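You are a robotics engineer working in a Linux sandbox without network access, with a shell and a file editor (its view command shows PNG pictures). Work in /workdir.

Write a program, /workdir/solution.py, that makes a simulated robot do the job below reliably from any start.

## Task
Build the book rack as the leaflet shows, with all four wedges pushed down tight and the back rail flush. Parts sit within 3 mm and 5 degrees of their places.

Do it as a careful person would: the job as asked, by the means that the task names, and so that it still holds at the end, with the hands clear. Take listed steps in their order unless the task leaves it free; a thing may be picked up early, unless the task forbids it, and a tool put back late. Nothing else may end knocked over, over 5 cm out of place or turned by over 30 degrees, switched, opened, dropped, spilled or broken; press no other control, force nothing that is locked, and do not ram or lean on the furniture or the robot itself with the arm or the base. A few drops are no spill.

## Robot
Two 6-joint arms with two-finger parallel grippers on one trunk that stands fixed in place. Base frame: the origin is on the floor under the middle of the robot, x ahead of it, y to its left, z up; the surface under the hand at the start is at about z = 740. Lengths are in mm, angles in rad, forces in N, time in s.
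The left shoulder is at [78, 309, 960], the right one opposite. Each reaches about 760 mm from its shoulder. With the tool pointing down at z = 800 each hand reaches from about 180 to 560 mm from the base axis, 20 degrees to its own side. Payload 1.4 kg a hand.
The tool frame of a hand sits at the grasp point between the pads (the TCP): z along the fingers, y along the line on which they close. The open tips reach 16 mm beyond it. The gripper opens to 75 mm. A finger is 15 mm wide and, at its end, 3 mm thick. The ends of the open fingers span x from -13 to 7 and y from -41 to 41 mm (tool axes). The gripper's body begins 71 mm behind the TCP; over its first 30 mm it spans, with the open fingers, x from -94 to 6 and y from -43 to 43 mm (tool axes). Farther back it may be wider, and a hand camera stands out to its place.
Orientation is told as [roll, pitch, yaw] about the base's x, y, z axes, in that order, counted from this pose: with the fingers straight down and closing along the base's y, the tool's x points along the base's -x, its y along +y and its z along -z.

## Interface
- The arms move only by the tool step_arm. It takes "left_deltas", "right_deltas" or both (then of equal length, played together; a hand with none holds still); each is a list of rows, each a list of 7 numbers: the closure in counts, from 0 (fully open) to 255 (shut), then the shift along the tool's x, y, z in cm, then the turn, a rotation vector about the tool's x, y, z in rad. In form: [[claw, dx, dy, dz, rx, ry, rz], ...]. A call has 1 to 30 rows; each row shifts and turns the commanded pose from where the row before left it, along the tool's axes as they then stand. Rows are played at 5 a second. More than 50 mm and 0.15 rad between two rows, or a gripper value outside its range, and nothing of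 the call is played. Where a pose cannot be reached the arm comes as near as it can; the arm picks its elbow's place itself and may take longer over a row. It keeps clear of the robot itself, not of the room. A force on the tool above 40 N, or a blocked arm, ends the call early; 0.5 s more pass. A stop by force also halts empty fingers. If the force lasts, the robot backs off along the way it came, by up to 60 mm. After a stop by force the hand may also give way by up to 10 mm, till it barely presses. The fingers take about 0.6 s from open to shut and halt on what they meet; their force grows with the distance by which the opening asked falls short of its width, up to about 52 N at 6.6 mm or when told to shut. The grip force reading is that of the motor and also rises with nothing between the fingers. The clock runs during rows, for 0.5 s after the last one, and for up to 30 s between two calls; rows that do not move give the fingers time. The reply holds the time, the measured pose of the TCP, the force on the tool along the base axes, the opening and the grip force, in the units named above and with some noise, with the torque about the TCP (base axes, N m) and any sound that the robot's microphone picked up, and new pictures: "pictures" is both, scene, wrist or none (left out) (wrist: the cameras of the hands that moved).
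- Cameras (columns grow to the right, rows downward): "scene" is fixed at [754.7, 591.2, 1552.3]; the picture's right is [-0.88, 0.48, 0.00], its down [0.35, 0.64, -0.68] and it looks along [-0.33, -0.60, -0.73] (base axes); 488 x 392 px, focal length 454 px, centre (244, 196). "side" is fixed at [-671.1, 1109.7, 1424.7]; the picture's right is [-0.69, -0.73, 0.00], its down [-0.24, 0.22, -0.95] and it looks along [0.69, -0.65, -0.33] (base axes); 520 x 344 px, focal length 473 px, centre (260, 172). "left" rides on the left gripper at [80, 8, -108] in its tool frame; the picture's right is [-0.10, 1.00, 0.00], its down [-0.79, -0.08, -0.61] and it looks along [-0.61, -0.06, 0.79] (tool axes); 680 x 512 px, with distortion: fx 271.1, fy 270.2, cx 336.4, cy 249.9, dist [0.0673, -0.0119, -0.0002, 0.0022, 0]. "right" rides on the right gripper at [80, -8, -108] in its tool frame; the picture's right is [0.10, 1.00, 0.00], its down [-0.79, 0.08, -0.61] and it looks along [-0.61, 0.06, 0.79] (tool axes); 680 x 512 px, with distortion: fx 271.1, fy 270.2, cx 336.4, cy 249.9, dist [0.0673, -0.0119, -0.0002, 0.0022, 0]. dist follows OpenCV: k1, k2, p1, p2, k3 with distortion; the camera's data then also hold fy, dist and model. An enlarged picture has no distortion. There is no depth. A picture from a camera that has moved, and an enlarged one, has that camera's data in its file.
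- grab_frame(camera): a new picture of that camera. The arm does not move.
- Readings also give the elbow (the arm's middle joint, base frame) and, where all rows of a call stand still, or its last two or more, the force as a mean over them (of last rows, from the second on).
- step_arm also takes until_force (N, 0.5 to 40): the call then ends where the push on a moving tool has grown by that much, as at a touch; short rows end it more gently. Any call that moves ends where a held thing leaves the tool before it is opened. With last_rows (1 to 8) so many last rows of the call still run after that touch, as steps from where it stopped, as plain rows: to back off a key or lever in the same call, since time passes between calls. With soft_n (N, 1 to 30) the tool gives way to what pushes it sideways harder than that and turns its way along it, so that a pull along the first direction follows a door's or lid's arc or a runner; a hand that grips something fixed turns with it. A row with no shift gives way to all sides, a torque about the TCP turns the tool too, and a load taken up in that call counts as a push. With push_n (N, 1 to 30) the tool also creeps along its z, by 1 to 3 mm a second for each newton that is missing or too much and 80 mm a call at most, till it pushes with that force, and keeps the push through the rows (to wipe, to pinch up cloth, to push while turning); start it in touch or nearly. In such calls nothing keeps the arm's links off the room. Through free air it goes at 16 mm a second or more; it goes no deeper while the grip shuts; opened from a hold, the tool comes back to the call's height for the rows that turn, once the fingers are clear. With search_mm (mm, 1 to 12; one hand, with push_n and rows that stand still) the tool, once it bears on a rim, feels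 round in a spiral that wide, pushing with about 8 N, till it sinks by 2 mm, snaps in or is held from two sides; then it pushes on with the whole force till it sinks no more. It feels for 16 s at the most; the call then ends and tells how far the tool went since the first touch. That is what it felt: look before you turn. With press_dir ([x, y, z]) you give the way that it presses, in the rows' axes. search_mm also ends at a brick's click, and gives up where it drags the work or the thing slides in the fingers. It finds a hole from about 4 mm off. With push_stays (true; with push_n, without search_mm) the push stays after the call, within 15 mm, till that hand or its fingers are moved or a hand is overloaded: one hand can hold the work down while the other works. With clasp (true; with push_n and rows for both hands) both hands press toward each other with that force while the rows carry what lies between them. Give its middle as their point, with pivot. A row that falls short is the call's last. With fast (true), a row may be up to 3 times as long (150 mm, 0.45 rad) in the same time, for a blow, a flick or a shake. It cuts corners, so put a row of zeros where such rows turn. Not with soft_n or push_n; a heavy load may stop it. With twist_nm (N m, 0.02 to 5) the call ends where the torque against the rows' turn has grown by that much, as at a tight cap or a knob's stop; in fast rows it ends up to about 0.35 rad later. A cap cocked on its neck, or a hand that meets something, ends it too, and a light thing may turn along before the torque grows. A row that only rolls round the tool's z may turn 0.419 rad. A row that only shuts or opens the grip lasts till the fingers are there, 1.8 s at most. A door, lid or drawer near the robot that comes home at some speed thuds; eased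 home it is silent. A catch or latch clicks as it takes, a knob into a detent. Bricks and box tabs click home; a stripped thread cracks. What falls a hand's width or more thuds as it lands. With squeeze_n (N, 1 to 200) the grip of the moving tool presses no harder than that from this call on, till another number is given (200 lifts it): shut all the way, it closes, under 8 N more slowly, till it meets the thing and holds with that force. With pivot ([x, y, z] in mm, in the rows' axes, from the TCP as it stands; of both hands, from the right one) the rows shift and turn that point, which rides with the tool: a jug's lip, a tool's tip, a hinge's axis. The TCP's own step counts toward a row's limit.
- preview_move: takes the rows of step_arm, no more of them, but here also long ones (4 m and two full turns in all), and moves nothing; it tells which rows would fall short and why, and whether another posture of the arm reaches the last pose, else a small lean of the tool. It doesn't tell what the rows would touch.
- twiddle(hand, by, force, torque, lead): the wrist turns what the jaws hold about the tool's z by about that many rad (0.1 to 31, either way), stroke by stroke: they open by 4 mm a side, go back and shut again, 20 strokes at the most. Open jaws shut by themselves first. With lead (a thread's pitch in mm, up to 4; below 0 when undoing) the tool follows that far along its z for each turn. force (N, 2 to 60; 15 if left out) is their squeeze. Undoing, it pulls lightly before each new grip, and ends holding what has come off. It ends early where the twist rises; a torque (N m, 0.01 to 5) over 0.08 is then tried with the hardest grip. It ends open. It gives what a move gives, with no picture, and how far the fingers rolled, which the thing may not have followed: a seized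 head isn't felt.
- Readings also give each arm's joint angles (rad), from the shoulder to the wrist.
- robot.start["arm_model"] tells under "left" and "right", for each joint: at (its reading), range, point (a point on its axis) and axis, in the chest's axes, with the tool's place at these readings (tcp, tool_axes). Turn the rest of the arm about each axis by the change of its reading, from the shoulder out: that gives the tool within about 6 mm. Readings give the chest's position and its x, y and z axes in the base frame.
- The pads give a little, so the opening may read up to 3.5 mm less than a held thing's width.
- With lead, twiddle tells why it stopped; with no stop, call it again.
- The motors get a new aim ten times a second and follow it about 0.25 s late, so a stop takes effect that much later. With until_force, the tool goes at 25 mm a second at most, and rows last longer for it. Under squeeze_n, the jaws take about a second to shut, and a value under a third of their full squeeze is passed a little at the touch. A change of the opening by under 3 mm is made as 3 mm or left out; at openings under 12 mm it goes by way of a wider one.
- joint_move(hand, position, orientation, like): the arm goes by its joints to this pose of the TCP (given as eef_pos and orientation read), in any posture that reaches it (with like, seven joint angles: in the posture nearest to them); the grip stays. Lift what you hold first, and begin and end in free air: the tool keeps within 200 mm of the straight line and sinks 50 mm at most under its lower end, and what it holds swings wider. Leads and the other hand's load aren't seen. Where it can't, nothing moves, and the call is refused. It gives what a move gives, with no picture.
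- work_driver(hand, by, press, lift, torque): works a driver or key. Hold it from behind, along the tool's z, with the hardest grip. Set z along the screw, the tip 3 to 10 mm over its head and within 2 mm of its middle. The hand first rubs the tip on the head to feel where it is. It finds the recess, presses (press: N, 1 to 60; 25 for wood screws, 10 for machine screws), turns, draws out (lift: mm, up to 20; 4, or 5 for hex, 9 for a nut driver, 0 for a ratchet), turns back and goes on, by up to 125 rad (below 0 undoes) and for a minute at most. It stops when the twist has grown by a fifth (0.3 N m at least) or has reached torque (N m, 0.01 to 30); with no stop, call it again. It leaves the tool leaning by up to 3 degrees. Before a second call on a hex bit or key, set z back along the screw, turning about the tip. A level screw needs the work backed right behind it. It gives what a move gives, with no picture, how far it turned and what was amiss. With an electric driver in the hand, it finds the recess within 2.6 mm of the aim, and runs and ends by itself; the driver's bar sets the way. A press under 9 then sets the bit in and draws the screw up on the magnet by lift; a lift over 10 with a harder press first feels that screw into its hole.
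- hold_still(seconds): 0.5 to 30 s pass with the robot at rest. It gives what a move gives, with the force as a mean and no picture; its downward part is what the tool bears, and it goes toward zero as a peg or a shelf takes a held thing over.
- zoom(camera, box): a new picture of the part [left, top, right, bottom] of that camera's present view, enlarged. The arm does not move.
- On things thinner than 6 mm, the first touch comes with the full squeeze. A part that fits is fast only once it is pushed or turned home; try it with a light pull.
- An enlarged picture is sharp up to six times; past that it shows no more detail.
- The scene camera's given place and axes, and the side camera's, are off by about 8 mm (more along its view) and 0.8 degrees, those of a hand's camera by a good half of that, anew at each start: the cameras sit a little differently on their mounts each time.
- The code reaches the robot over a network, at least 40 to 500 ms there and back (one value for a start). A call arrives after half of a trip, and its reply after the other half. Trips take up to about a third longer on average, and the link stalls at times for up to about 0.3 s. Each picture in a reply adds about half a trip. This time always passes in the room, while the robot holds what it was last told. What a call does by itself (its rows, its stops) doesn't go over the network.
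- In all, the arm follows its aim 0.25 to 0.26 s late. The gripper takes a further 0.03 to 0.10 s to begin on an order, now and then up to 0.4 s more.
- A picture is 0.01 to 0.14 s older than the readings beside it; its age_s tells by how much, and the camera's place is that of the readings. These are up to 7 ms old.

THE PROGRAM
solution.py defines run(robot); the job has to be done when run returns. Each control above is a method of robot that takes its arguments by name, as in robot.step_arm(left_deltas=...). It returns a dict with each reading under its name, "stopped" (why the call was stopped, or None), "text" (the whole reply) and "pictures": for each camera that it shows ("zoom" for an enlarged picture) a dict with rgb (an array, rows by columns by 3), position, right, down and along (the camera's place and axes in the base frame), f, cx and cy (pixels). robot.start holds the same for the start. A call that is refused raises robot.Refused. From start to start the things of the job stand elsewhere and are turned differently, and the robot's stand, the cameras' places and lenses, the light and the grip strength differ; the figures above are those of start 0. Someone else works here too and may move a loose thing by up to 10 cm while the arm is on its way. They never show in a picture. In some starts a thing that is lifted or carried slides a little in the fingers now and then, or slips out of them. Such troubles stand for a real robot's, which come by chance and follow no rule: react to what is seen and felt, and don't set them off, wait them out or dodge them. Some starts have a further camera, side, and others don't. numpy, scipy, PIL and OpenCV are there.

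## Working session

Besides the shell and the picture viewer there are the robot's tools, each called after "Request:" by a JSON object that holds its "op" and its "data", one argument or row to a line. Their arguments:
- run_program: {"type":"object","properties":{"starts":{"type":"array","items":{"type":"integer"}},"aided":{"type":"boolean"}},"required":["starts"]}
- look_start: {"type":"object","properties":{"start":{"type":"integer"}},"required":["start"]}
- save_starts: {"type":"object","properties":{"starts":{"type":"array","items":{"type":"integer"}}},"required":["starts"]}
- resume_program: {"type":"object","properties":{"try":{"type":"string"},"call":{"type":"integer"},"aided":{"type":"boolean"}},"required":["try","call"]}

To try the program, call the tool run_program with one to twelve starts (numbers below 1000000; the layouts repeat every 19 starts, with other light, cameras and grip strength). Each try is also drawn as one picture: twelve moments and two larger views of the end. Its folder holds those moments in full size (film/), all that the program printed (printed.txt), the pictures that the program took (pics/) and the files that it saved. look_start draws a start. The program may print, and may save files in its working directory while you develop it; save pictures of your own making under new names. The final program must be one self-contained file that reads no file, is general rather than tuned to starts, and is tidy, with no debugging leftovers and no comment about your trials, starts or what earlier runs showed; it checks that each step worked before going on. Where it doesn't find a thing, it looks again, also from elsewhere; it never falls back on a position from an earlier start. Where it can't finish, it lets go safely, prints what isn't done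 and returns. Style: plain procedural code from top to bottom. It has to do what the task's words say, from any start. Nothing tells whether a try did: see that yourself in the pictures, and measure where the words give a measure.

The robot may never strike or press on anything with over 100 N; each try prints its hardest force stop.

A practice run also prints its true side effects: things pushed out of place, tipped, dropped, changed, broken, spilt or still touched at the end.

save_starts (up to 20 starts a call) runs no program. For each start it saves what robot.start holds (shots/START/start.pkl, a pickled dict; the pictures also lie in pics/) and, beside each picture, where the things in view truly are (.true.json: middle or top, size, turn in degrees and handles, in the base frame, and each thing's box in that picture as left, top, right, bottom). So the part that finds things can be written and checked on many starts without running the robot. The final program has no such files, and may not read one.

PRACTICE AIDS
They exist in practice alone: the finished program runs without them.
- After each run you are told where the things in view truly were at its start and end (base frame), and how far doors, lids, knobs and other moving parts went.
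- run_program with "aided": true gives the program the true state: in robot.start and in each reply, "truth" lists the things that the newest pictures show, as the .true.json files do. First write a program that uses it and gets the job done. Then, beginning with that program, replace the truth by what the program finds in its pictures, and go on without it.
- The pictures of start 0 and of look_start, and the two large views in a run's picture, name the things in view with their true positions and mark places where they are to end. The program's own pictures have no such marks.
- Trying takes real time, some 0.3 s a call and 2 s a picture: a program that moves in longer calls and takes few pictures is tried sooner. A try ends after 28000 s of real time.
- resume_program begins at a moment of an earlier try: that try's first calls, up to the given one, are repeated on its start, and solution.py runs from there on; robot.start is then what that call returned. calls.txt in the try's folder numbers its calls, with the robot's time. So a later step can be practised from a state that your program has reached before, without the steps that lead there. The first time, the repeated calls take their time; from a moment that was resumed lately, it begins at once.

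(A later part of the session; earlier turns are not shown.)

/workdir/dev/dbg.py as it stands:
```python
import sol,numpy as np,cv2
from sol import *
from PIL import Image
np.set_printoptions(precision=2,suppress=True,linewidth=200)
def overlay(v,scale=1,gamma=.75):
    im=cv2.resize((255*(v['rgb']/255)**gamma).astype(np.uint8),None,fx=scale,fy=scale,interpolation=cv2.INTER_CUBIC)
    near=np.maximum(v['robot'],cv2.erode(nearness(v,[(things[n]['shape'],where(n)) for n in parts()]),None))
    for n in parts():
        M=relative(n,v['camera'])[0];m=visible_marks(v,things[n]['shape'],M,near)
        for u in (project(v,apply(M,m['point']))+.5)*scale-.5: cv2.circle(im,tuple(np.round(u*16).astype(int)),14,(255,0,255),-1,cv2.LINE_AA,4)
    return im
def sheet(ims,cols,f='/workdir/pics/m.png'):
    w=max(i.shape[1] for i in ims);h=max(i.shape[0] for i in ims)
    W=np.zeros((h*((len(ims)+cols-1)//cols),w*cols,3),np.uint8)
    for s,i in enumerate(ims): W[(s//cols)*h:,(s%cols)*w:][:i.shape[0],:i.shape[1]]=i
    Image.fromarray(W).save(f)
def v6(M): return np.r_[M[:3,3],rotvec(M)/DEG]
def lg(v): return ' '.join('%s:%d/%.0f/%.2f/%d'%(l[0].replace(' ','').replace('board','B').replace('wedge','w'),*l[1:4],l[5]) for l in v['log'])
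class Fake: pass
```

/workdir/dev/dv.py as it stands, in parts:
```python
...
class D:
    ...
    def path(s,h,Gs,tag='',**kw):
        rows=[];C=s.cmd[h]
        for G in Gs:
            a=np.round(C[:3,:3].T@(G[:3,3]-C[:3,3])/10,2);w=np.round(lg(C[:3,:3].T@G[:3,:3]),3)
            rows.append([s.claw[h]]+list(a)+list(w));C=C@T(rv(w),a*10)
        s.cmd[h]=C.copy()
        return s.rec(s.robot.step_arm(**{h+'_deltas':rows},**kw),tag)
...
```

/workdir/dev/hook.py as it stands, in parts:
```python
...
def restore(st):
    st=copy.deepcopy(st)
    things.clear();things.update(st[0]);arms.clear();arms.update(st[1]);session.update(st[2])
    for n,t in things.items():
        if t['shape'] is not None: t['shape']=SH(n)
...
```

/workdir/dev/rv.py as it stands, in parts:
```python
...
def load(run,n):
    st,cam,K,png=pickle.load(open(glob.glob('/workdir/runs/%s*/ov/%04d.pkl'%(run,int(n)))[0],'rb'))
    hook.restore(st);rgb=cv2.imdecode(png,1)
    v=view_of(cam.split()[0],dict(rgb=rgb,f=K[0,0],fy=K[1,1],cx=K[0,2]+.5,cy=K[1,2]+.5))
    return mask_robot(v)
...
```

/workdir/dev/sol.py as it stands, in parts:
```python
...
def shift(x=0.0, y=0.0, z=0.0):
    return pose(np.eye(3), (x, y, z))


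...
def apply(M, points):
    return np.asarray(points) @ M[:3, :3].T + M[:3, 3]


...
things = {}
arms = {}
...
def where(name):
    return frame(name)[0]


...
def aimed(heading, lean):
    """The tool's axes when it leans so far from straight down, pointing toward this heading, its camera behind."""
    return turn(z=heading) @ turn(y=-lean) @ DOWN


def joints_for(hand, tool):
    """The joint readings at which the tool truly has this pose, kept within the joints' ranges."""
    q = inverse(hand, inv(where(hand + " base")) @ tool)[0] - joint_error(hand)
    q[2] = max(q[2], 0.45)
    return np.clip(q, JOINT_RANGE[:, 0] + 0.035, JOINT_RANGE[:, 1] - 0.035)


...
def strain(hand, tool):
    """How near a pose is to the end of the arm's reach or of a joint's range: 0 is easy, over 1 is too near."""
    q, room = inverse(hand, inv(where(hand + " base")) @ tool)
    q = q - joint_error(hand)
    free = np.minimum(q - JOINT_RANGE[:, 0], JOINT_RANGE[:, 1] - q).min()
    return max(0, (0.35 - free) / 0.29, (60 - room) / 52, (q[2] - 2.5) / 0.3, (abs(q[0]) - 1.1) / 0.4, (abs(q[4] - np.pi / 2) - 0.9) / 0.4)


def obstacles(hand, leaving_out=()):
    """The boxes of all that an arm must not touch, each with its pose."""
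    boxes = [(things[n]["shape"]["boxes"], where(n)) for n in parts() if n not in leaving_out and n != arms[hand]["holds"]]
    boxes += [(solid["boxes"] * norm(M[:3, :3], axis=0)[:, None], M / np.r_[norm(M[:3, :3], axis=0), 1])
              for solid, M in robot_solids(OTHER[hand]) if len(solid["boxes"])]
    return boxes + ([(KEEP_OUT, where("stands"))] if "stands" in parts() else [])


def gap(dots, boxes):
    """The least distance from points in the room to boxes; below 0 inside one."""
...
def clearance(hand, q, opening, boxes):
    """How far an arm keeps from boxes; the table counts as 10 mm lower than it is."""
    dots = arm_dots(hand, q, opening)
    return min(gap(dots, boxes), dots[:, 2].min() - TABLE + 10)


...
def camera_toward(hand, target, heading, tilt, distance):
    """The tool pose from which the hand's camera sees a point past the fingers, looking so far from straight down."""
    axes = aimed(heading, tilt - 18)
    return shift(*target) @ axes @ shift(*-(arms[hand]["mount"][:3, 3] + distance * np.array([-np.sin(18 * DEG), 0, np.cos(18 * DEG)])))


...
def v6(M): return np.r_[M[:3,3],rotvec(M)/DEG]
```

```bash
cd /workdir; cat src/e_motion.py src/f_steps.py src/g_hands.py
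```

```text
# ---------------------------------------------------------------- moving

FRICTION = np.array([0.45, 1.4, 1.2, 1.2, 1.1, 0.8]) * DEG
STIFFNESS = np.array([80, 80, 80, 10, 10, 10]) * 1000.0
LIGHT_PULL = np.array([1.5, 1.5, 1.5, 6, 6, 4]) * DEG
WEIGHT = {"left board": 1.2, "right board": 1.2, "divider": 0.6, "rail": 0.6}
UP = np.array([0, 0, 1.0])
# Room that the arms keep out of, counted from the stands: the leaflet behind, the other kit to the left, the wall to the right.
KEEP_OUT = np.array([(165, 450, -650, 50, 0, 40), (200, 450, -650, 50, 0, 280), (-220, 150, 215, 900, 0, 25),
                     (-220, 150, 420, 900, 0, 180), (-900, 500, -1200, -860, 0, 900)], float).reshape(-1, 3, 2)


def aimed(heading, lean):
    """The tool's axes when it leans so far from straight down, pointing toward this heading, its camera behind."""
    return turn(z=heading) @ turn(y=-lean) @ DOWN


def joints_for(hand, tool):
    """The joint readings at which the tool truly has this pose, kept within the joints' ranges."""
    q = inverse(hand, inv(where(hand + " base")) @ tool)[0] - joint_error(hand)
    q[2] = max(q[2], 0.45)
    return np.clip(q, JOINT_RANGE[:, 0] + 0.035, JOINT_RANGE[:, 1] - 0.035)


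def tool_at(hand, q):
    return where(hand + " base") @ forward(hand, q + joint_error(hand))[0]


def strain(hand, tool):
    """How near a pose is to the end of the arm's reach or of a joint's range: 0 is easy, over 1 is too near."""
    q, room = inverse(hand, inv(where(hand + " base")) @ tool)
    q = q - joint_error(hand)
    free = np.minimum(q - JOINT_RANGE[:, 0], JOINT_RANGE[:, 1] - q).min()
    return max(0, (0.35 - free) / 0.29, (60 - room) / 52, (q[2] - 2.5) / 0.3, (abs(q[0]) - 1.1) / 0.4, (abs(q[4] - np.pi / 2) - 0.9) / 0.4)


def obstacles(hand, leaving_out=()):
    """The boxes of all that an arm must not touch, each with its pose."""
    boxes = [(things[n]["shape"]["boxes"], where(n)) for n in parts() if n not in leaving_out and n != arms[hand]["holds"]]
    boxes += [(solid["boxes"] * norm(M[:3, :3], axis=0)[:, None], M / np.r_[norm(M[:3, :3], axis=0), 1])
              for solid, M in robot_solids(OTHER[hand]) if len(solid["boxes"])]
    return boxes + ([(KEEP_OUT, where("stands"))] if "stands" in parts() else [])


def gap(dots, boxes):
    """The least distance from points in the room to boxes; below 0 inside one."""
    least = 200.0
    for b, M in boxes:
        out = np.abs(apply(inv(M), dots)[:, None] - b.mean(2)) - np.diff(b)[..., 0] / 2
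        least = min(least, np.min(norm(np.maximum(out, 0), axis=2) + np.minimum(out.max(2), 0)))
    return least


def arm_dots(hand, q, opening):
    """Points all over an arm at these joint readings, and over what it holds."""
    tool, held = tool_at(hand, q), arms[hand]["holds"]
    solids = gripper_solids(tool, opening) + link_solids(hand, q)[1:]
    if held:
        solids.append((things[held]["shape"], tool @ things[held]["pose"]))
    return np.vstack([apply(M, solid["dots"]) for solid, M in solids])


def clearance(hand, q, opening, boxes):
    """How far an arm keeps from boxes; the table counts as 10 mm lower than it is."""
    dots = arm_dots(hand, q, opening)
    return min(gap(dots, boxes), dots[:, 2].min() - TABLE + 10)


def send(hand, commands, **options):
    """Plays joint commands as rows. Gives why the arm was stopped, or None."""
    arm, rows, poses = arms[hand], [], []
    last = arm["command"]
    for q in commands:
        goal, start = forward(hand, np.clip(q, JOINT_RANGE[:, 0] + 0.005, JOINT_RANGE[:, 1] - 0.005))[0], last
        distance, angle = apart(start, goal)
        count = int(max(distance / 45, angle / 8)) + 1
        for i in range(count):
            step = inv(last) @ blend(start, goal, (i + 1) / count)
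            move, twist = np.round(step[:3, 3] / 10, 2), np.round(rotvec(step), 3)
            last = last @ pose(cv2.Rodrigues(twist)[0], move * 10)
            rows.append([arm["claw"], *move.tolist(), *twist.tolist()])
            poses.append(last)
    for i in range(0, len(rows), 30):
        reply = note(session["robot"].step_arm(**{hand + "_deltas": rows[i:i + 30]}, **options))
        arm["command"] = poses[i:i + 30][-1]
        short = [text for key, text in reply.items() if key.startswith(hand + " hand out of reach")]
        if short and not reply["stopped"]:
            session["dev"]("SHORT", short)  # DEV
            note(session["robot"].joint_move(hand=hand, position=reply[hand + "_eef_pos"], orientation=reply[hand + "_orientation"]))
        if short or reply["stopped"]:
            arm.update(command=reading(reply, hand), aim=arm["q"], way=np.zeros(6), push=np.zeros(6))
            return reply["stopped"] or short[0]
    return None


def give(hand, q, force, point):
    """By how much the soft joints must be commanded past these angles to push with this force at this point of the tool."""
    tool, twists, _ = forward(hand, q + joint_error(hand))
    return np.r_[force, np.cross(apply(tool, point), force)] @ twists / STIFFNESS


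def led(hand, path):
    """The commands that take the arm along these joint readings. Each joint is led by as much as friction holds it back."""
    arm, commands = arms[hand], []
    for q in path:
        arm["way"], arm["aim"] = np.clip(arm["way"] + (q - arm["aim"]) / 0.001, -1, 1), q
        lead = arm["lead"].mean(0) + arm["way"] * np.diff(arm["lead"], axis=0)[0] / 2
        commands.append(q + lead + give(hand, q, UP * WEIGHT.get(arm["holds"], 0), (0, 0, 15)))
    return commands


def rest(hand):
    """The commands that let the arm come to rest and then take the lead off."""
    arm = arms[hand]
    commands = led(hand, [arm["aim"]])
    arm["way"] = np.zeros(6)
    return commands + led(hand, [arm["aim"]])


def line(hand, stops, speed):
    """Joint readings along straight lines from the present aim through these tool poses, at so many mm a row."""
    path, start = [], tool_at(hand, arms[hand]["aim"])
    for stop in stops:
        distance, angle = apart(start, stop)
        count = int(max(distance, 4 * angle) / speed) + 1
        path += [joints_for(hand, blend(start, stop, (i + 1) / count)) for i in range(count)]
        start = stop
    return path


def glide(hand, *stops, speed=6):
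    """Moves along straight lines."""
    return send(hand, led(hand, line(hand, stops, speed)) + rest(hand))


def tow(hand, *stops, speed=6):
    """Moves along straight lines against friction: where the arm falls short it aims farther, up to a light pull."""
    path, extra = line(hand, stops, speed), np.zeros(6)
    stopped = send(hand, led(hand, path))
    for _ in range(4):
        distance, angle = apart(where(hand), stops[-1])
        if stopped or (distance < 3 and angle < 1):
            break
        short = path[-1] - arms[hand]["q"]
        extra = np.clip(extra + short + np.clip(short / 0.003, -1, 1) * FRICTION * 0.1, -LIGHT_PULL, LIGHT_PULL)
        stopped = send(hand, [led(hand, path[-1:])[0] + extra] * 2)


def route(hand, goal, level):
    """Joint readings that lead up to a level, across and down to the goal."""
    start = tool_at(hand, arms[hand]["aim"])
    over = [joints_for(hand, shift(z=max(0, level - M[2, 3])) @ M) for M in (start, goal)]
    stops, path = [arms[hand]["aim"], *over, joints_for(hand, goal)], [arms[hand]["aim"]]
    for a, b in zip(stops, stops[1:]):
        if norm(b - a) > 1e-4:
            count = int(max(np.abs(b - a).max() / 0.075, apart(tool_at(hand, a), tool_at(hand, b))[0] / 22)) + 2
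            path += [a + (b - a) * (1 - np.cos(np.pi * (i + 1) / count)) / 2 for i in range(count)]
    return path


def travel(hand, goal, margin=22):
    """Goes to a tool pose by the lowest way that keeps clear of everything."""
    boxes = obstacles(hand)
    lowest, options = min(goal[2, 3], where(hand)[2, 3]), []
    for lift in (0, 25, 50, 80, 110, 145, 180, 230):
        path = route(hand, goal, lowest + lift)
        tools = [tool_at(hand, q) for q in path]
        gaps = np.array([clearance(hand, q, arms[hand]["opening"], boxes) for q in path])
        ends = [gaps[k] - 2 + 0.15 * np.array([apart(M, tools[k])[0] for M in tools]) for k in (0, -1)]
        options.append((np.max(np.minimum(margin, np.minimum(*ends)) - gaps), lift, path))
        if options[-1][0] <= 0:
            break
    short, _, path = min(options, key=lambda option: option[0])
    if short > margin - 6 or gaps[-1] < 0:
        raise Trouble("the %s hand has no clear way" % hand)
    if send(hand, led(hand, path[1:]) + rest(hand)):
        raise Trouble("the %s hand was stopped on its way" % hand)


def run_up(hand, goal, direction):
    """Joint readings that back off a little and come to a pose with every joint turning as it will for a move this way."""
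    q = joints_for(hand, goal)
    way = np.where(joints_for(hand, shift(*direction) @ goal) >= q, 1, -1)
    return [q - way * FRICTION * share for share in (0.4, 0.8, 0.8, 0.79, 0.55, 0.3, 0.1, 0)]


def settle(hand, goal, direction=-UP, within=0.8):
    """Brings the tool to a pose in free air as exactly as it will go, learning the joints' friction."""
    arm = arms[hand]
    for _ in range(3):
        commands = led(hand, run_up(hand, goal, direction))
        side = (arm["way"] > 0).astype(int), np.arange(6)
        if send(hand, commands + commands[-1:] + rest(hand)):
            raise Trouble("the %s hand was stopped" % hand)
        arm["lead"][side] += 0.7 * (arm["aim"] - arm["q"])
        arm["lead"] = np.clip(arm["lead"], np.outer([-1.6, 0.4], FRICTION), np.outer([-0.4, 1.6], FRICTION))
        session["dev"]("settle", hand, (arm["aim"] - arm["q"]) / DEG, apart(where(hand), goal))  # DEV
        distance, angle = apart(where(hand), goal)
        if distance < within and angle < within / 2:
            break


def relax(hand):
    """Takes the push off: the arm is to stay where it is."""
    arm = arms[hand]
    arm["way"] = np.zeros(6)
    if norm(arm["push"]) > 4 * DEG:
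        shove(hand, [], 0 * UP)
        doubt(hand + " slack", 4 * SLACK)
    arm.update(aim=arm["q"], push=np.zeros(6))
    send(hand, led(hand, [arm["q"]]))


def set_claw(hand, opening):
    arms[hand]["claw"] = int(np.clip(round(255 * (1 - opening / 75)), 0, 255))
    note(session["robot"].step_arm(**{hand + "_deltas": [[arms[hand]["claw"], 0, 0, 0, 0, 0, 0]] * 3}))


def park(hand):
    travel(hand, shift(100, 580, 1000) @ aimed(50, 8) if hand == "left" else shift(250, -295, 1000) @ aimed(0, 8))


def camera_toward(hand, target, heading, tilt, distance):
    """The tool pose from which the hand's camera sees a point past the fingers, looking so far from straight down."""
    axes = aimed(heading, tilt - 18)
    return shift(*target) @ axes @ shift(*-(arms[hand]["mount"][:3, 3] + distance * np.array([-np.sin(18 * DEG), 0, np.cos(18 * DEG)])))


def shove(hand, stops, force, point=(0, 0, 0), speed=3):
    """Moves along straight lines, or stays, while the push at a point of the tool changes evenly to this force."""
    arm = arms[hand]
    path = line(hand, stops, speed) if stops else [arm["aim"]] * 8
    pushes = np.linspace(arm["push"], give(hand, path[-1], force, point), len(path) + 1)[1:]
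    arm["push"] = pushes[-1]
    return send(hand, led(hand, path) + pushes)


# ---------------------------------------------------------------- getting to know the table

WORKSPACE = ((230, 740), (-520, 620))
UPRIGHT = [np.eye(4)]
IN_PLACE = spread(0.6, 0.6, 1, 1, 0.5, 0.5)


def view_from(hand, target, swing, tilt, distance):
    """Takes a hand's camera to a view of a point, swung so far from the way that the arm points. Tells whether it could."""
    heading = np.arctan2(target[1] - 300 * SIDE[hand], target[0] - 60) / DEG + swing
    goal = camera_toward(hand, target, heading, tilt, distance)
    if strain(hand, goal) > 1:
        return False
    travel(hand, goal)
    return True


def watch(hand, target, heading, room):
    """Takes a free hand's camera to where it sees a point from about this heading, well clear of all else."""
    boxes, options = obstacles(hand), []
    for swing in (0, 15, -15, 30, -30, 45, -45):
        for tilt in (62, 52, 42):
            for distance in (260, 310, 360, 420):
                goal = camera_toward(hand, target, heading + swing, tilt, distance)
                if strain(hand, goal) < 1:
                    options.append((strain(hand, goal) + abs(swing) / 60 + (62 - tilt) / 50 + distance / 250, goal))
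    set_claw(hand, 75)
    for _, goal in sorted(options, key=lambda option: option[0]):
        sight = np.linspace(target, (goal @ arms[hand]["mount"])[:3, 3], 30)[3:]
        if gap(sight, boxes) > 0 and clearance(hand, joints_for(hand, goal), 75, boxes) > room:
            return travel(hand, goal)
    raise Trouble("the %s hand finds no place to watch from" % hand)


def views_of(region):
    """Views of a region of the table, one after the other: the fixed camera's, then the hands' from several sides."""
    corners = np.array([(x, y, z) for x in region[0] for y in region[1] for z in (TABLE, TABLE + 100)])
    yield photograph("scene", corners)
    x, y = np.mean(region, 1)
    for hand in sorted(HANDS, key=lambda hand: -SIDE[hand] * y):
        own = (x, y + SIDE[hand] * max(0, np.ptp(region[1]) / 2 - 400), TABLE)
        for swing, tilt in ((0, 40), (-35, 45), (35, 45), (0, 55)):
            if view_from(hand, own, swing * SIDE[hand], tilt, 430):
                yield photograph(hand)
        park(hand)
        yield photograph("scene", corners)


def seek(name, solid, rests, region):
    if name in things:
        things[name]["shape"] = None
    for view in views_of(region):
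        match_all(view)
        if find(view, name, solid, rests, region):
            return
    raise Trouble("the %s was not found" % name)


def survey():
    """Finds the kit, and sets the arms and cameras right by looking at it from several sides."""
    start = session["robot"].start
    for hand in HANDS:
        if not match_fingers(hand, start["pictures"][hand]):
            raise Trouble("the %s camera does not show its fingers" % hand)
    for hand in HANDS:
        park(hand)
    seek("stands", FULL_STANDS, turned(UPRIGHT, 30, 1), WORKSPACE)
    things["stands"].update(shape=STANDS, play=np.zeros((6, 6)))
    for name, (solid, place) in KIT.items():
        believe(name, spread(0.6, 0.4, 0.4, 0.6, 0.3, 0.5), parent="stands", pose=place, shape=solid, play=IN_PLACE)
    x, y = where("stands")[:2, 3]
    seek("shelf", SHELF, turned(UPRIGHT, 90), ((x - 200, x + 130), (y - 560, y - 40)))
    seek("rail", RAIL, turned(UPRIGHT, 90, 2), ((x - 245, x + 130), (y - 720, y - 40)))
    for hand in HANDS:
        s = SIDE[hand]
        shelf, stand = where("shelf")[:3, 3], apply(where("stands"), (-60, -300 + 240 * s, 0))
        for target, swing, tilt, distance in ((shelf, 0, 42, 430), (stand, -15 * s, 45, 330), (shelf, -35 * s, 48, 340)):
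            if view_from(hand, target, swing, tilt, distance):
                look(hand)
        park(hand)


# ---------------------------------------------------------------- taking and letting go

IN_HAND = spread(2.5, 0.2, 2.5, 0.7, 3, 0.7)


def reverse(name):
    """Counts a part that looks the same from both ends as turned round."""
    at, A = things[name]["at"], adjoint(turn(z=180))
    things[name]["pose"] = things[name]["pose"] @ turn(z=180)
    session["cov"][at, :] = A @ session["cov"][at, :]
    session["cov"][:, at] = session["cov"][:, at] @ A.T
    things[name]["play"] = A @ things[name]["play"] @ A.T


def recheck(name, hand):
    """Tells whether a part is where it is thought to be. A loose part that is not is sought round that place."""
    if shows(hand, name):
        return True
    if things[name]["parent"] is not None:
        raise Trouble("the %s is not in its place" % name)
    before = where(name)
    x, y = before[:2, 3]
    glide(hand, shift(z=70) @ where(hand), speed=15)
    park(hand)
    seek(name, things[name]["shape"], turned([pose(before[:3, :3], (0, 0, 0))], 90, 2), ((x - 130, x + 130), (y - 130, y + 130)))
    return False


def choose_grip(name, grips, opening, hands, later):
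    """The hand and the grip that reach a part most easily, both where it is and at its later poses."""
    options = []
    for hand in hands:
        for yaw in (0, 180) if name in WEDGES + ["rail"] else (0,):
            for grip, cost in grips:
                here = where(name) @ turn(z=yaw)
                worst = max(strain(hand, M @ grip) for M in (here, *later))
                if worst < 1:
                    options.append((worst + cost, hand, grip, yaw))
    boxes = {hand: obstacles(hand, [name]) for hand in hands}
    ranked = []
    for cost, hand, grip, yaw in sorted(options, key=lambda option: option[0])[:25]:
        room = min(clearance(hand, joints_for(hand, shift(z=z) @ where(name) @ turn(z=yaw) @ grip), opening, boxes[hand]) for z in (0, 30))
        if room > 3:
            ranked.append((cost + max(0, 14 - room) / 10, hand, grip, yaw))
    if not ranked:
        raise Trouble("no hand can reach the " + name)
    cost, hand, grip, yaw = min(ranked, key=lambda option: option[0])
    session["dev"]("grip", name, cost, hand, yaw)  # DEV
    if yaw:
        reverse(name)
    return hand, grip


def take(name, grips, width, hands=HANDS, later=()):
    """Grips a part where it stands, looking at it from close by first. Gives the hand."""
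    for _ in range(5):
        hand, grip = choose_grip(name, grips, width + 24, hands, later)
        set_claw(hand, width + 24)
        travel(hand, shift(z=45) @ where(name) @ grip)
        if not recheck(name, hand):
            continue
        settle(hand, shift(z=24) @ where(name) @ grip, within=1.5)
        if not recheck(name, hand):
            continue
        glide(hand, shift(z=14) @ where(name) @ grip, where(name) @ grip, speed=4)
        session["dev"]("grasp error", v6(inv(where(name) @ grip) @ where(hand)))  # DEV
        set_claw(hand, 0)
        session["dev"]("closed", arms[hand]["opening"], v6(inv(where(name) @ grip) @ where(hand)))  # DEV
        if width - 5 < arms[hand]["opening"] < width + 2:
            relax(hand)
            seize(hand, name, grip)
            return hand
        set_claw(hand, width + 24)
        glide(hand, shift(z=45) @ where(hand))
    raise Trouble("the %s could not be gripped" % name)


def seize(hand, name, grip):
    """Notes a part as held. The pads have turned it square to them and drawn it to their middle."""
    off = twist_of(inv(grip) @ inv(where(name)) @ where(hand))
    grip = grip @ expo(off * (1, 0, 1, 0, 1, 0))
    A = adjoint(grip)
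    believe(name, A @ spread(1, 0.3, 1, 0.7, 1.2, 0.7) @ A.T, parent=hand, pose=inv(grip), play=A @ IN_HAND @ A.T)
    arms[hand]["holds"] = name


def grip_for(hand, M):
    """The tool pose that puts the held part at this pose."""
    return M @ inv(things[arms[hand]["holds"]]["pose"])


def release(hand, parent, place, cov, play):
    """Opens the hand. The part is then taken to be at this place on its parent."""
    name = arms[hand]["holds"]
    relax(hand)
    set_claw(hand, arms[hand]["opening"] + 18)
    arms[hand]["holds"] = None
    believe(name, cov, parent=parent, pose=place, play=play)


def lift(hand, height=40):
    glide(hand, shift(z=height) @ where(hand))


def flat_at(M):
    """The pose on the table under this one."""
    return shift(M[0, 3], M[1, 3], TABLE) @ turn(z=yaw_of(M))
```

```bash
cd /workdir; cat src/h_steps.py; cat dev/hook.py dev/ed.py
```

```text
# ---------------------------------------------------------------- the steps of the leaflet

def rail_grips(places, rolls=(0,)):
    return [(shift(0, y, 21) @ turn(y=roll) @ aimed(heading, lean), abs(y) / 300 + abs(roll) / 20 + abs(lean - 25) / 100)
            for y in places for heading in (90,) for lean in (10, 25, 40) for roll in rolls]


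def clear_rail():
    """Stands the rail to the right of the stands, out of the way."""
    spots = [where("stands") @ shift(-100, -735, 0) @ turn(z=yaw) for yaw in (90, -90)]
    grips = rail_grips((0, 40, -40, 80, -80), (0, 12, -12, 24, -24))
    hand = take("rail", grips, 12, ["right"])
    lift(hand, 30)
    look(hand)
    spot = min(spots, key=lambda M: strain(hand, grip_for(hand, M)))
    travel(hand, grip_for(hand, shift(z=25) @ spot))
    look(hand)
    settle(hand, grip_for(hand, shift(z=14) @ spot), within=2)
    glide(hand, grip_for(hand, shift(z=-3) @ spot), speed=3)
    release(hand, None, flat_at(where("rail")), spread(3, 3, 0.2, 0.1, 0.1, 2), ON_TABLE)
    lift(hand)
    recheck("rail", hand)
    park(hand)


def shelf_way(goal):
    """Poses along which the shelf slides to the goal, as clear of the stands as can be."""
    start = where("shelf")
    boxes = [(things[n]["shape"]["boxes"], where(n)) for n in parts() if n != "shelf"]
    square = pose(goal[:3, :3], start[:3, 3])
    ways = []
    for along in (0.5, 0.75, 1):
        for back in (along, 0.25, 0):
            bend = blend(start, square, along)
            bend[:2, 3] += (goal - start)[:2, 3] * (back, along)
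            way = [blend(a, b, share) for a, b in ((start, bend), (bend, goal)) for share in np.arange(1, 7) / 6]
            ways.append((min(20, *[gap(apply(M, SHELF["dots"]), boxes) + 3 * (i < 2) for i, M in enumerate(way)]), -len(ways), way))
    return max(ways, key=lambda option: option[:2])[2]


def place_shelf():
    """Step 1: slides the shelf by a tenon to where both hands can work on it."""
    grips = [(shift(x, 140 * end, 41) @ turn(y=roll) @ aimed(heading * end, lean), abs(roll) / 12 + abs(lean - 25) / 100 + (heading > 0) / 4)
             for x in (-32, 32) for end in (1, -1) for heading in (-90, 90) for lean in (10, 25, 40) for roll in (0, 12, -12, 24, -24)]
    goal = where("stands") @ shift(-166, -376, 0)
    for _ in range(5):
        if apart(goal, where("shelf"))[1] > 90:
            reverse("shelf")
        distance, angle = apart(goal, where("shelf"))
        session["dev"]("shelf off", distance, angle)  # DEV
        room = min(gap(apply(where("shelf") @ shift(y=y), BOARD["dots"]), [(STANDS["boxes"], where("stands"))]) for y in (-176, 176))
        if distance < 12 and angle < 3 and room > 9:
            return
        hand = take("shelf", grips, 28, later=shelf_way(goal)[5::6])
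        tow(hand, *[grip_for(hand, M) for M in shelf_way(goal)], speed=10)
        session["dev"]("dragged", v6(inv(goal) @ where("shelf")))  # DEV
        release(hand, None, flat_at(where("shelf")), spread(3, 3, 0.2, 0.1, 0.1, 2), ON_TABLE)
        lift(hand)
        recheck("shelf", hand)
        park(hand)
    raise Trouble("the shelf is not where it can be worked on")


def on_shelf(name):
    return inv(where("shelf")) @ where(name)


def held_to(hand, place):
    """The tool pose that puts the held part at this place on the shelf."""
    return grip_for(hand, where("shelf") @ place)


def inspect(points, touched=(), hands=HANDS):
    """Looks at some points of the rack with the hands' cameras. Parts that were touched may have moved."""
    for name in touched:
        doubt(name, things[name]["play"])
    fits = [look(hand, apply(where("shelf"), points)) for hand in hands]
    return {name: max(fit.get(name) or 0 for fit in fits) for name in parts()}


def fit_board(hand):
    """Step 2: slides an end board over the tenons, up to the shoulder."""
    name, s = hand + " board", SIDE[hand]
    grips = [(shift(-3, 0, 75) @ aimed(0, lean), abs(lean - 25) / 50) for lean in (10, 18, 25, 32, 40)]
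    joint = [(x, s * y, z) for x in (-75, 75) for y in (80, 175) for z in (0, 125)]
    take(name, grips, 15, [hand], [where("shelf") @ shift(y=s * y) for y in (117, 175)])
    lift(hand, 30)
    travel(hand, held_to(hand, shift(0, s * 178, 20)))
    watch(OTHER[hand], apply(where("shelf"), (0, s * 145, 45)), s * 75, 135)
    inspect(joint, [name])
    aside = 0.0
    for _ in range(12):
        settle(hand, held_to(hand, shift(aside, s * 169, 4)), within=1.3)
        inspect(joint)
        session["dev"]("hover", v6(on_shelf(name)))  # DEV
        glide(hand, held_to(hand, shift(aside, s * 167, -1)), held_to(hand, shift(aside, s * 150, -1)), speed=2.5)
        inspect(joint, ["shelf"])
        session["dev"]("in", v6(on_shelf(name)))  # DEV
        if s * on_shelf(name)[1, 3] < 159.5:
            break
        aside = np.clip(aside - 0.6 * on_shelf(name)[0, 3], -3, 3)
        glide(hand, held_to(hand, shift(aside, s * 172, 8)))
    else:
        raise Trouble("the %s does not go onto the tenons" % name)
    for _ in range(3):
        tow(hand, held_to(hand, shift(0, s * 113, 0)), speed=4)
        things["shelf"]["pose"] = where("shelf") @ shift(y=s * min(0, s * on_shelf(name)[1, 3] - 117.5))
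        inspect(joint, ["shelf"])
        session["dev"]("home", v6(on_shelf(name)))  # DEV
        if s * on_shelf(name)[1, 3] < 118.7:
            break
    release(hand, "shelf", shift(y=s * 118), spread(0.7, 1, 0.2, 0.5, 0.2, 0.7), spread(0.3, 1, 0.1, 1, 0.1, 1))
    lift(hand)
    inspect(joint, ["shelf"])
    session["dev"]("left", v6(on_shelf(name)))  # DEV
    park(OTHER[hand])
    park(hand)


WEDGE_GRIP = shift(0, 7.5, 63) @ aimed(-90, 40)


def wedge_place(x, end, out, height, lean=4):
    """A wedge's pose on the shelf with its tip so far out from the middle and so high, leaning away from the board."""
    return shift(x, end * out, height) @ turn(z=90 - 90 * end) @ turn(x=-lean)


def corners(*ranges):
    return [(x, y, z) for x in ranges[0] for y in ranges[1] for z in ranges[2]]


def ease_in(hand, mouth, corner, tilt, points, watchers, back=2.5, hover=6, depth=12, force=2):
    """Works the held part into a tight opening: tilted, one corner first, over to the walls beside it, then straight down.

    mouth is the part's place on the shelf when that corner is level with the rim."""
    name, corner = arms[hand]["holds"], np.array(corner, float)
    toward = np.sign(corner) * (1, 1, 0)

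    def tool(share, aside, height):
        return held_to(hand, shift(z=height) @ mouth @ shift(*corner - aside * toward) @ turn(*share * np.array(tilt)) @ shift(*-corner))

    travel(hand, tool(1, back + 1.5, hover + 12))
    for camera in watchers[1:]:
        watch(camera, apply(where("shelf"), np.mean(points, 0)), session["watch"], 110)
    inspect(points, (), watchers)
    for _ in range(6):
        settle(hand, tool(1, back, hover), within=1.3)
        inspect(points, (), watchers)
        session["dev"]("hover", v6(inv(tool(1, back, hover)) @ where(hand)), v6(inv(mouth) @ on_shelf(name)))  # DEV
        sideways, point = 2 * (where("shelf") @ mouth)[:3, :3] @ toward / norm(toward), apply(things[name]["pose"], corner)
        shove(hand, [tool(1, back, hover - 8), tool(1, back, -2)], -force * UP, point, 2)
        if session.get("slow"): inspect(points, (), watchers); session["dev"]("down", v6(inv(mouth) @ on_shelf(name)))  # DEV
        shove(hand, [tool(1, 0, -3)], sideways - 2 * UP, point, 0.7)
        if session.get("slow"): inspect(points, (), watchers); session["dev"]("wall", v6(inv(mouth) @ on_shelf(name)))  # DEV
        shove(hand, [tool(0, 0, -5)], sideways - 2 * UP, point)
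        if session.get("slow"): inspect(points, (), watchers); session["dev"]("straight", v6(inv(mouth) @ on_shelf(name)))  # DEV
        shove(hand, [tool(0, 0.3, -depth)], -(force + 1) * UP, point)
        inspect(points, ["shelf"], watchers)
        session["dev"]("in", v6(inv(mouth) @ on_shelf(name)))  # DEV
        if on_shelf(name)[2, 3] < mouth[2, 3] - 6:
            return
        relax(hand)
        glide(hand, tool(0, 1, hover + 4), tool(1, back, hover + 6))
    raise Trouble("the %s does not go in" % name)


def bear_down(hand, name, force, point):
    """Pushes a gripped part straight down at one of its points."""
    relax(hand)
    shove(hand, [], -force * UP, apply(relative(name, hand)[0], point))
    session["dev"]("bear", force, session["robot"].last[hand + "_ft_force"])  # DEV
    relax(hand)


def stand_wedge(hand, taker):
    """Stands the held wedge on its tip on the shelf, where the taker can get the right grip on it."""
    name, options = arms[hand]["holds"], []
    for x, y, yaw in corners((-35, 0, 35), (-60, -30, 30, 60), range(0, 360, 15)):
        M = where("shelf") @ shift(x, y, 39) @ turn(z=yaw)
        for other in (M @ WEDGE_GRIP, M @ turn(z=180) @ WEDGE_GRIP):
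            options.append((max(strain(hand, grip_for(hand, M)), strain(taker, other)) + abs(x) / 200, M, other))
    boxes = [(things[n]["shape"]["boxes"], where(n)) for n in parts() if n != name]
    for cost, M, other in sorted(options, key=lambda option: option[0])[:60]:
        room = [clearance(h, joints_for(h, shift(z=20 * (h == hand)) @ tool), 34, boxes) for h, tool in ((hand, grip_for(hand, M)), (taker, other))]
        if cost < 1.1 and min(room) > 15:
            break
    else:
        raise Trouble("there is no place to hand the %s over" % name)
    spot = inv(where("shelf")) @ M
    session["dev"]("station", cost, v6(spot))  # DEV
    points = apply(spot, corners((-50, 50), (-50, 50), (0, 90)))
    travel(hand, held_to(hand, shift(z=25) @ spot))
    inspect(points, [name], [hand])
    settle(hand, held_to(hand, shift(z=8) @ spot), within=1.3)
    inspect(points, (), [hand])
    shove(hand, [held_to(hand, shift(z=-2) @ spot)], -1 * UP, speed=2)
    inspect(points, (), [hand])
    session["dev"]("stood", v6(inv(spot) @ on_shelf(name)))  # DEV
    here = on_shelf(name)
    release(hand, "shelf", shift(*here[:2, 3], 39) @ turn(z=yaw_of(here)), spread(1.5, 1.5, 0.1, 0.1, 0.1, 2), spread(1, 1, 0, 0, 0, 2))
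    lift(hand)
    inspect(points, (), [hand])
    park(hand)


def fetch_wedge(name, hand):
    """Gets a wedge into a hand, gripped so that the fingers will clear the end board."""
    try:
        choose_grip(name, [(WEDGE_GRIP, 0)], 34, [hand], ())
    except Trouble:
        carrier = take(name, [(shift(0, 3, 66) @ aimed(-90, lean), abs(lean - 25) / 100) for lean in (0, 12, 25, 40)], 10)
        lift(carrier)
        stand_wedge(carrier, hand)
    take(name, [(WEDGE_GRIP, 0)], 10, [hand])
    lift(hand)


def fit_wedge(name, hand, x):
    """Step 3: puts a wedge through a tenon, lets it settle, grips it anew and pushes it down tight."""
    end = SIDE[hand]
    points = corners((-60, 60), (120 * end, 160 * end), (10, 115))
    fetch_wedge(name, hand)
    mouth = wedge_place(x, end, 129.5, 39, 5)
    side = min((1, -1), key=lambda side: strain(hand, held_to(hand, mouth @ turn(y=8 * side))))
    ease_in(hand, mouth, (5 * side, -4.5, 0), (-2, 8 * side, 0), points, [hand], depth=18)
    release(hand, "shelf", wedge_place(x, end, 129.5, 7), spread(0.3, 0.2, 3, 0.3, 0.7, 0.7), spread(0, 0.2, 2, 0.3, 0, 0))
    inspect(points, (), [hand])
    session["dev"]("dropped", v6(on_shelf(name)))  # DEV
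    for force in (17, 21, 25):
        glide(hand, where(name) @ shift(y=1) @ WEDGE_GRIP, speed=3)
        set_claw(hand, 0)
        bear_down(hand, name, force, (0, 0, 30))
        set_claw(hand, 28)
        glide(hand, where(name) @ shift(0, 2, 25) @ WEDGE_GRIP)
        inspect(points, ["shelf", name], [hand])
        session["dev"]("pressed", force, v6(on_shelf(name)))  # DEV
        if on_shelf(name)[2, 3] < 6.2:
            break
    lift(hand, 20)
    park(hand)


def fit_divider():
    """Step 4: sets the divider's tab into the slot of the shelf."""
    hand, seat = "right", shift(z=28)
    points = corners((-70, 70), (-40, 40), (20, 125))
    take("divider", [(shift(0, 0, 55) @ aimed(0, lean), abs(lean - 20) / 50) for lean in (10, 20, 30, 40)], 12, [hand], [where("shelf") @ seat])
    lift(hand)
    session["watch"] = -50
    ease_in(hand, shift(z=39), (-25, 6, 0), (-8, -7, 0), points, [hand, OTHER[hand]], depth=11)
    bear_down(hand, "divider", 8, (0, 0, 11))
    release(hand, "shelf", seat, spread(0.4, 0.3, 1, 0.5, 0.5, 0.6), spread(0.2, 0.2, 1, 0.5, 1, 0.3))
    lift(hand, 55)
    inspect(points, ["shelf"])
    session["dev"]("divider", v6(on_shelf("divider")))  # DEV
    park(OTHER[hand])
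    park(hand)


def fit_rail():
    """Step 5: lets the rail down over the boards, slides it back into their notches and pushes it flush."""
    hand, seat = "right", shift(49, 0, 92)
    points = corners((25, 70), (-145, 145), (80, 150))
    take("rail", rail_grips((-60,)), 12, [hand], [where("shelf") @ seat])
    lift(hand)
    session["watch"] = -25
    ease_in(hand, shift(z=13.5) @ seat, (6, 0, 14.5), (0, 10, 0), points, [hand, OTHER[hand]], back=7, hover=20, depth=14, force=4)
    bear_down(hand, "rail", 10, (0, -20, 14))
    release(hand, "shelf", seat, spread(0.6, 0.6, 1.5, 0.7, 2, 0.3), spread(0.2, 0.2, 1, 0.5, 1, 0.1))
    lift(hand)
    inspect(points, ["shelf"])
    session["dev"]("rail", v6(on_shelf("rail")))  # DEV
    park(OTHER[hand])
    park(hand)


"""dev harness: logs, overlays, checkpoints"""
import sys,pickle,time,os,traceback,copy
import sol,dbg,numpy as np,cv2
from sol import *
from dbg import v6,lg
class Rec:
    def __init__(s,robot,n=0): s.robot=robot;s.start=robot.start;s.n=n;s.t=0;s.pics=0;s.last=robot.start;s.log=[]
    def __getattr__(s,k):
        f=getattr(s.robot,k)
        if k=='Refused' or not callable(f): return f
        def g(**kw):
            r=f(**kw);s.n+=1;s.t=r.get('t',s.t);s.pics+=len(r.get('pictures',{}))
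            if 't' in r:
                s.last=r;s.log.append((s.n,k,kw,{a:b for a,b in r.items() if a not in('pictures','text')},{h:dict(c=arms[h]['command'],aim=arms[h]['aim']) for h in arms}))
            if r.get('stopped'): dev('STOPPED',k,r['stopped'])
            for a,b in r.items():
                if 'sound' in a.lower() or 'hear' in a.lower() or 'micro' in a.lower(): dev('SOUND',a,b)
            if 'truth' in r: s.truth=r['truth']
            return r
        return g
R=None;T0=time.time()
def dev(*a):
    with open('dev.txt','a') as f: print('%d %.0f'%(R.n,R.t),*[round(x,2) if isinstance(x,float) else (np.array(x) if isinstance(x,tuple) else x) for x in a],file=f)
def state(): return copy.deepcopy((things,arms,{k:v for k,v in session.items() if k not in('robot','view','dev')}))
def restore(st):
    st=copy.deepcopy(st)
    things.clear();things.update(st[0]);arms.clear();arms.update(st[1]);session.update(st[2])
    for n,t in things.items():
        if t['shape'] is not None: t['shape']=SH(n)
def SH(n): return sol.KIT[n][0] if n in sol.KIT else {'shelf':sol.SHELF,'rail':sol.RAIL,'stands':sol.STANDS}[n]
def slim():
    st=({n:dict(t,shape=None if t['shape'] is None else 1) for n,t in things.items()},arms,{k:v for k,v in session.items() if k not in('robot','view','dev')})
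    return copy.deepcopy(st)
def checkpoint(tag=''):
    os.makedirs('ck',exist_ok=True);pickle.dump(slim(),open('ck/%04d.pkl'%R.n,'wb'));dev('CHECKPOINT',tag,'real %.0f'%(time.time()-T0))
def install(robot,ck=None):
    global R
    R=Rec(robot,int(os.path.basename(ck)[:4]) if ck else 0);session['dev']=dev;os.makedirs('ov',exist_ok=True)
    ph,ma,fi=sol.photograph,sol.match_all,sol.find
    def save(v):
        cv2.imwrite('ov/%04d.jpg'%R.n,dbg.overlay(v)[...,::-1],[1,88]);dev('see',v['camera'],lg(v));v['log']=[]
    def keep(v): pickle.dump((slim(),v['camera'],v['K'],cv2.imencode('.png',v['rgb'])[1]),open('ov/%04d.pkl'%R.n,'wb'))
    def match_all(v,*a,**k): keep(v);r=ma(v,*a,**k);save(v);return r
    def find(v,*a,**k): keep(v);r=fi(v,*a,**k);save(v);return r
    sol.match_all,sol.find=match_all,find
    if ck:
        restore(pickle.load(open(ck,'rb')));session['robot']=R
    return R
def finish():
    pickle.dump(R.log,open('log.pkl','wb'));print('calls',R.n,'pics',R.pics,'t',R.t,'real %.0f'%(time.time()-T0))
def sub(f,a,b,n=1):
    f='/workdir/src/'+f
    s=open(f).read();assert a in s,(f,a);assert n==0 or s.count(a)==n,(f,a,s.count(a));open(f,'w').write(s.replace(a,b))
def fn(f,name,new):
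    """replace top-level function"""
    import re
    f='/workdir/src/'+f
    s=open(f).read();m=re.search(r'^def %s\(.*?(?=^\S|\Z)'%name,s[:],re.S|re.M)
    i=s.index('def %s('%name);i=re.search(r'^def %s\('%name,s,re.M).start();m=re.search(r'\n\n\n(?=\S)|\n*\Z',s[i:]);j=i+m.start()
    open(f,'w').write(s[:i]+new.strip('\n')+s[j:] if new.strip() else s[:i]+s[j:].lstrip('\n'))
def add(f,new):
    f='/workdir/src/'+f
    s=open(f).read().rstrip('\n');open(f,'w').write(s+'\n\n\n'+new.strip('\n')+'\n\n\n')
```

```bash
cd /workdir; ls runs/025_start16 runs/025_start16/ov; cat runs/025_start16/dev.txt | cut -c1-200; cat dev/rv.py; cat dev/dbg.py
```

```text
runs/025_start16:
calls.txt
dev.txt
film
film.png
log.pkl
ov
pics
printed.txt
solution.py

runs/025_start16/ov:
0325.jpg
0325.pkl
0329.jpg
0329.pkl
322 0 grip divider 0.0 right 0
325 758 see right camera rail:140/4/0.99/0 divider:102/4/0.56/4 divider:102/5/0.94/20 MOVED:0/0/0.00/0 stands:106/1/1.00/3
326 762 settle right [ 0.13  0.09  0.28 -0.26  0.01 -0.22] [2.28 0.41]
327 764 settle right [-0.07  0.14 -0.79  0.62  0.18 -0.06] [3.02 0.2 ]
328 767 settle right [-0.05  0.12  0.31 -0.4   0.01 -0.21] [2.15 0.17]
329 767 see right camera rail:160/4/0.99/1 divider:109/1/0.94/5 stands:106/1/1.00/3
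330 770 grasp error [-0.75 -0.63 -2.42 -0.06 -0.18 -0.14]
331 772 closed 11.1 [-0.75 -0.34 -2.42 -0.05 -0.18 -0.14]
"""re-match a saved view: rv.py run call [x0 y0 x1 y1 scale]"""
import sys,pickle;sys.path.insert(0,'/workdir/dev')
import sol,dbg,hook,glob
from sol import *
def load(run,n):
    st,cam,K,png=pickle.load(open(glob.glob('/workdir/runs/%s*/ov/%04d.pkl'%(run,int(n)))[0],'rb'))
    hook.restore(st);rgb=cv2.imdecode(png,1)
    v=view_of(cam.split()[0],dict(rgb=rgb,f=K[0,0],fy=K[1,1],cx=K[0,2]+.5,cy=K[1,2]+.5))
    return mask_robot(v)
if __name__=='__main__':
    ims=[]
    for a in sys.argv[2:]:
        a=[int(x) for x in a.split(',')]
        v=load(sys.argv[1],a[0]);match_all(v);print(dbg.lg(v))
        if len(a)>1:
            s=a[5];ims.append(dbg.overlay(v,s)[a[2]*s:a[4]*s,a[1]*s:a[3]*s])
        else: ims.append(dbg.overlay(v))
    dbg.sheet(ims,min(2,len(ims)))
import sol,numpy as np,cv2
from sol import *
from PIL import Image
np.set_printoptions(precision=2,suppress=True,linewidth=200)
def overlay(v,scale=1,gamma=.75):
    im=cv2.resize((255*(v['rgb']/255)**gamma).astype(np.uint8),None,fx=scale,fy=scale,interpolation=cv2.INTER_CUBIC)
    near=np.maximum(v['robot'],cv2.erode(nearness(v,[(things[n]['shape'],where(n)) for n in parts()]),None))
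    for n in parts():
        M=relative(n,v['camera'])[0];m=visible_marks(v,things[n]['shape'],M,near)
        for u in (project(v,apply(M,m['point']))+.5)*scale-.5: cv2.circle(im,tuple(np.round(u*16).astype(int)),14,(255,0,255),-1,cv2.LINE_AA,4)
    return im
def sheet(ims,cols,f='/workdir/pics/m.png'):
    w=max(i.shape[1] for i in ims);h=max(i.shape[0] for i in ims)
    W=np.zeros((h*((len(ims)+cols-1)//cols),w*cols,3),np.uint8)
    for s,i in enumerate(ims): W[(s//cols)*h:,(s%cols)*w:][:i.shape[0],:i.shape[1]]=i
    Image.fromarray(W).save(f)
def v6(M): return np.r_[M[:3,3],rotvec(M)/DEG]
def lg(v): return ' '.join('%s:%d/%.0f/%.2f/%d'%(l[0].replace(' ','').replace('board','B').replace('wedge','w'),*l[1:4],l[5]) for l in v['log'])
class Fake: pass
```

```bash
cd /workdir; cat > /tmp/t.py <<'F'
import sys;sys.path.insert(0,'/workdir/dev')
import rv,sol,hook,pickle
from sol import *
from dbg import v6
hook.restore(pickle.load(open('/workdir/runs/023_start16/ck/0322.pkl','rb')))
S0=where('stands');print(v6(S0),v6(where('shelf')))
for xb,yL in ((515,255),(565,255),(565,355),(515,455),(565,405)):
  hook.restore(pickle.load(open('/workdir/runs/023_start16/ck/0322.pkl','rb')))
  D=shift(xb-515,yL-255,0)
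  for n in('stands','shelf','rail'): things[n]['pose']=D@things[n]['pose']
  for name,grip,place,tgt in(('divider',shift(0,0,55)@aimed(0,20),shift(z=50),(0,0,60)),('rail',shift(0,-60,21)@aimed(90,25),shift(42,0,125),(49,0,115))):
    tool=where('shelf')@place@grip
    arms['right']['q']=joints_for('right',tool);arms['right']['opening']=12
    things[name].update(parent='right',pose=inv(grip));arms['right']['holds']=name
    target=apply(where('shelf'),tgt);boxes=obstacles('left')
    print(xb,yL,name,'strain',round(strain('right',tool),2))
    for heading in(0,-15,-30,-45,-60,-75,-90,-105,-120):
        o=[]
        for tilt in (62,52,42,32):
            for d in (260,310,360,420):
                g=camera_toward('left',target,heading,tilt,d)
                if strain('left',g)<1:
                    sight=np.linspace(target,(g@arms['left']['mount'])[:3,3],30)[3:]
                    c=clearance('left',joints_for('left',g),75,boxes)
                    if gap(sight,boxes)>0 and c>50: o.append('%d/%d:%d'%(tilt,d,c))
        print('  ',heading,*o)
    if name=='divider': things[name].update(parent='shelf',pose=shift(z=28))
F
python3 /tmp/t.py
```

```text
[503.85 254.66 740.2   -0.04  -0.07   0.03] [ 341.06 -120.74  739.67   -0.1     0.1    -0.68]
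515 255 divider strain 0
   0
   -15
   -30 62/360:52 52/420:56
   -45 62/360:69 62/420:121 52/420:76
   -60 62/360:82 62/420:136 52/420:85
   -75 62/360:76 62/420:132 52/420:87
   -90 62/360:80 62/420:135 52/420:88
   -105 62/360:80 62/420:135 52/420:91
   -120 62/360:84
515 255 rail strain 0
   0
   -15 62/360:61 52/420:59
   -30 62/310:61 62/360:102 62/420:140 52/360:56 52/420:103
   -45 62/310:87 62/360:129 62/420:180 52/360:84 52/420:134 42/420:93
   -60 62/310:76 62/360:111 62/420:163 52/360:111 52/420:161 42/420:117
   -75
   -90 62/260:56 62/310:76 62/360:106 62/420:156 52/310:85 52/360:126 52/420:173
   -105 62/310:70 62/360:104 52/310:76
   -120
565 255 divider strain 0
   0
   -15
   -30 62/420:94
   -45 62/360:64 62/420:115 52/420:72
   -60 62/360:85 62/420:138 52/420:87
   -75 62/360:78 62/420:133 52/420:87
   -90 62/360:79 62/420:135 52/420:90
   -105 62/360:82 62/420:136
   -120
565 255 rail strain 0
   0
   -15 62/360:55 62/420:79 52/420:54
   -30 62/310:61 62/360:98 62/420:134 52/360:56 52/420:98
   -45 62/310:85 62/360:128 62/420:179 52/360:82 52/420:133 42/420:90
   -60 62/310:76 62/360:111 62/420:163 52/360:109 52/420:158
   -75
   -90 62/260:56 62/310:76 62/360:106 62/420:156 52/310:86 52/360:127
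   -105 62/310:70
   -120
565 355 divider strain 0
   0
   -15
   -30 62/360:59 62/420:110 52/420:66
   -45 62/360:78 62/420:131 52/420:83
   -60 62/360:76 62/420:131 52/420:82
   -75 62/360:75 62/420:130 52/420:84
   -90 62/360:79 62/420:132 52/420:85
   -105 62/360:79
   -120
565 355 rail strain 0
   0 62/420:64
   -15 62/360:77 62/420:119 52/420:85
   -30 62/310:70 62/360:109 62/420:158 52/360:68 52/420:117 42/420:78
   -45 62/260:51 62/310:93 62/360:132 62/420:184 52/310:60 52/360:97 52/420:147 42/360:51 42/420:105
   -60 62/310:76 62/360:111 62/420:163 52/360:120 52/420:170 42/420:122
   -75
   -90 62/260:56 62/310:76 62/360:106 52/310:82 52/360:124
   -105
   -120
515 455 divider strain 0
   0
   -15 62/360:58 52/420:62
   -30 62/360:74 52/420:79
   -45 62/360:74 62/420:127 52/420:77
   -60 62/360:70 62/420:125 52/420:78
   -75 62/360:74 62/420:128 52/420:80
   -90 62/360:74
   -105
   -120
515 455 rail strain 0
   0 62/360:53 52/420:69
   -15 62/310:55 62/360:92 62/420:139 52/360:53 52/420:104 42/420:64
   -30 62/310:84 62/360:126 62/420:176 52/360:82 52/420:132 42/420:91
   -45 62/260:51 62/310:93 62/360:132 62/420:184 52/310:66 52/360:105 52/420:154 42/360:55 42/420:105
   -60 62/310:76 62/360:111 62/420:163 52/360:117 52/420:164
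   -75
   -90 62/260:56 62/310:76 62/360:106 52/310:84 52/360:127
   -105
   -120
565 405 divider strain 0
   0
   -15 62/360:50 62/420:93
   -30 62/360:64 62/420:115 52/420:70
   -45 62/360:82 62/420:134 52/420:82
   -60 62/360:73 62/420:128 52/420:80
   -75 62/360:76 62/420:130 52/420:83
   -90 62/360:77 62/420:131 52/420:84
   -105 62/360:80
   -120
565 405 rail strain 0
   0 62/420:81 52/420:52
   -15 62/360:81 62/420:130 52/420:93 42/420:55
   -30 62/310:77 62/360:116 62/420:165 52/360:75 52/420:125 42/420:84
   -45 62/260:51 62/310:93 62/360:132 62/420:184 52/310:63 52/360:101 52/420:152 42/360:54 42/420:107
   -60 62/310:76 62/360:111 62/420:163 52/360:121 52/420:169 42/420:120
   -75
   -90 62/260:56 62/310:76 62/360:106 52/310:83 52/360:126
   -105
   -120
```

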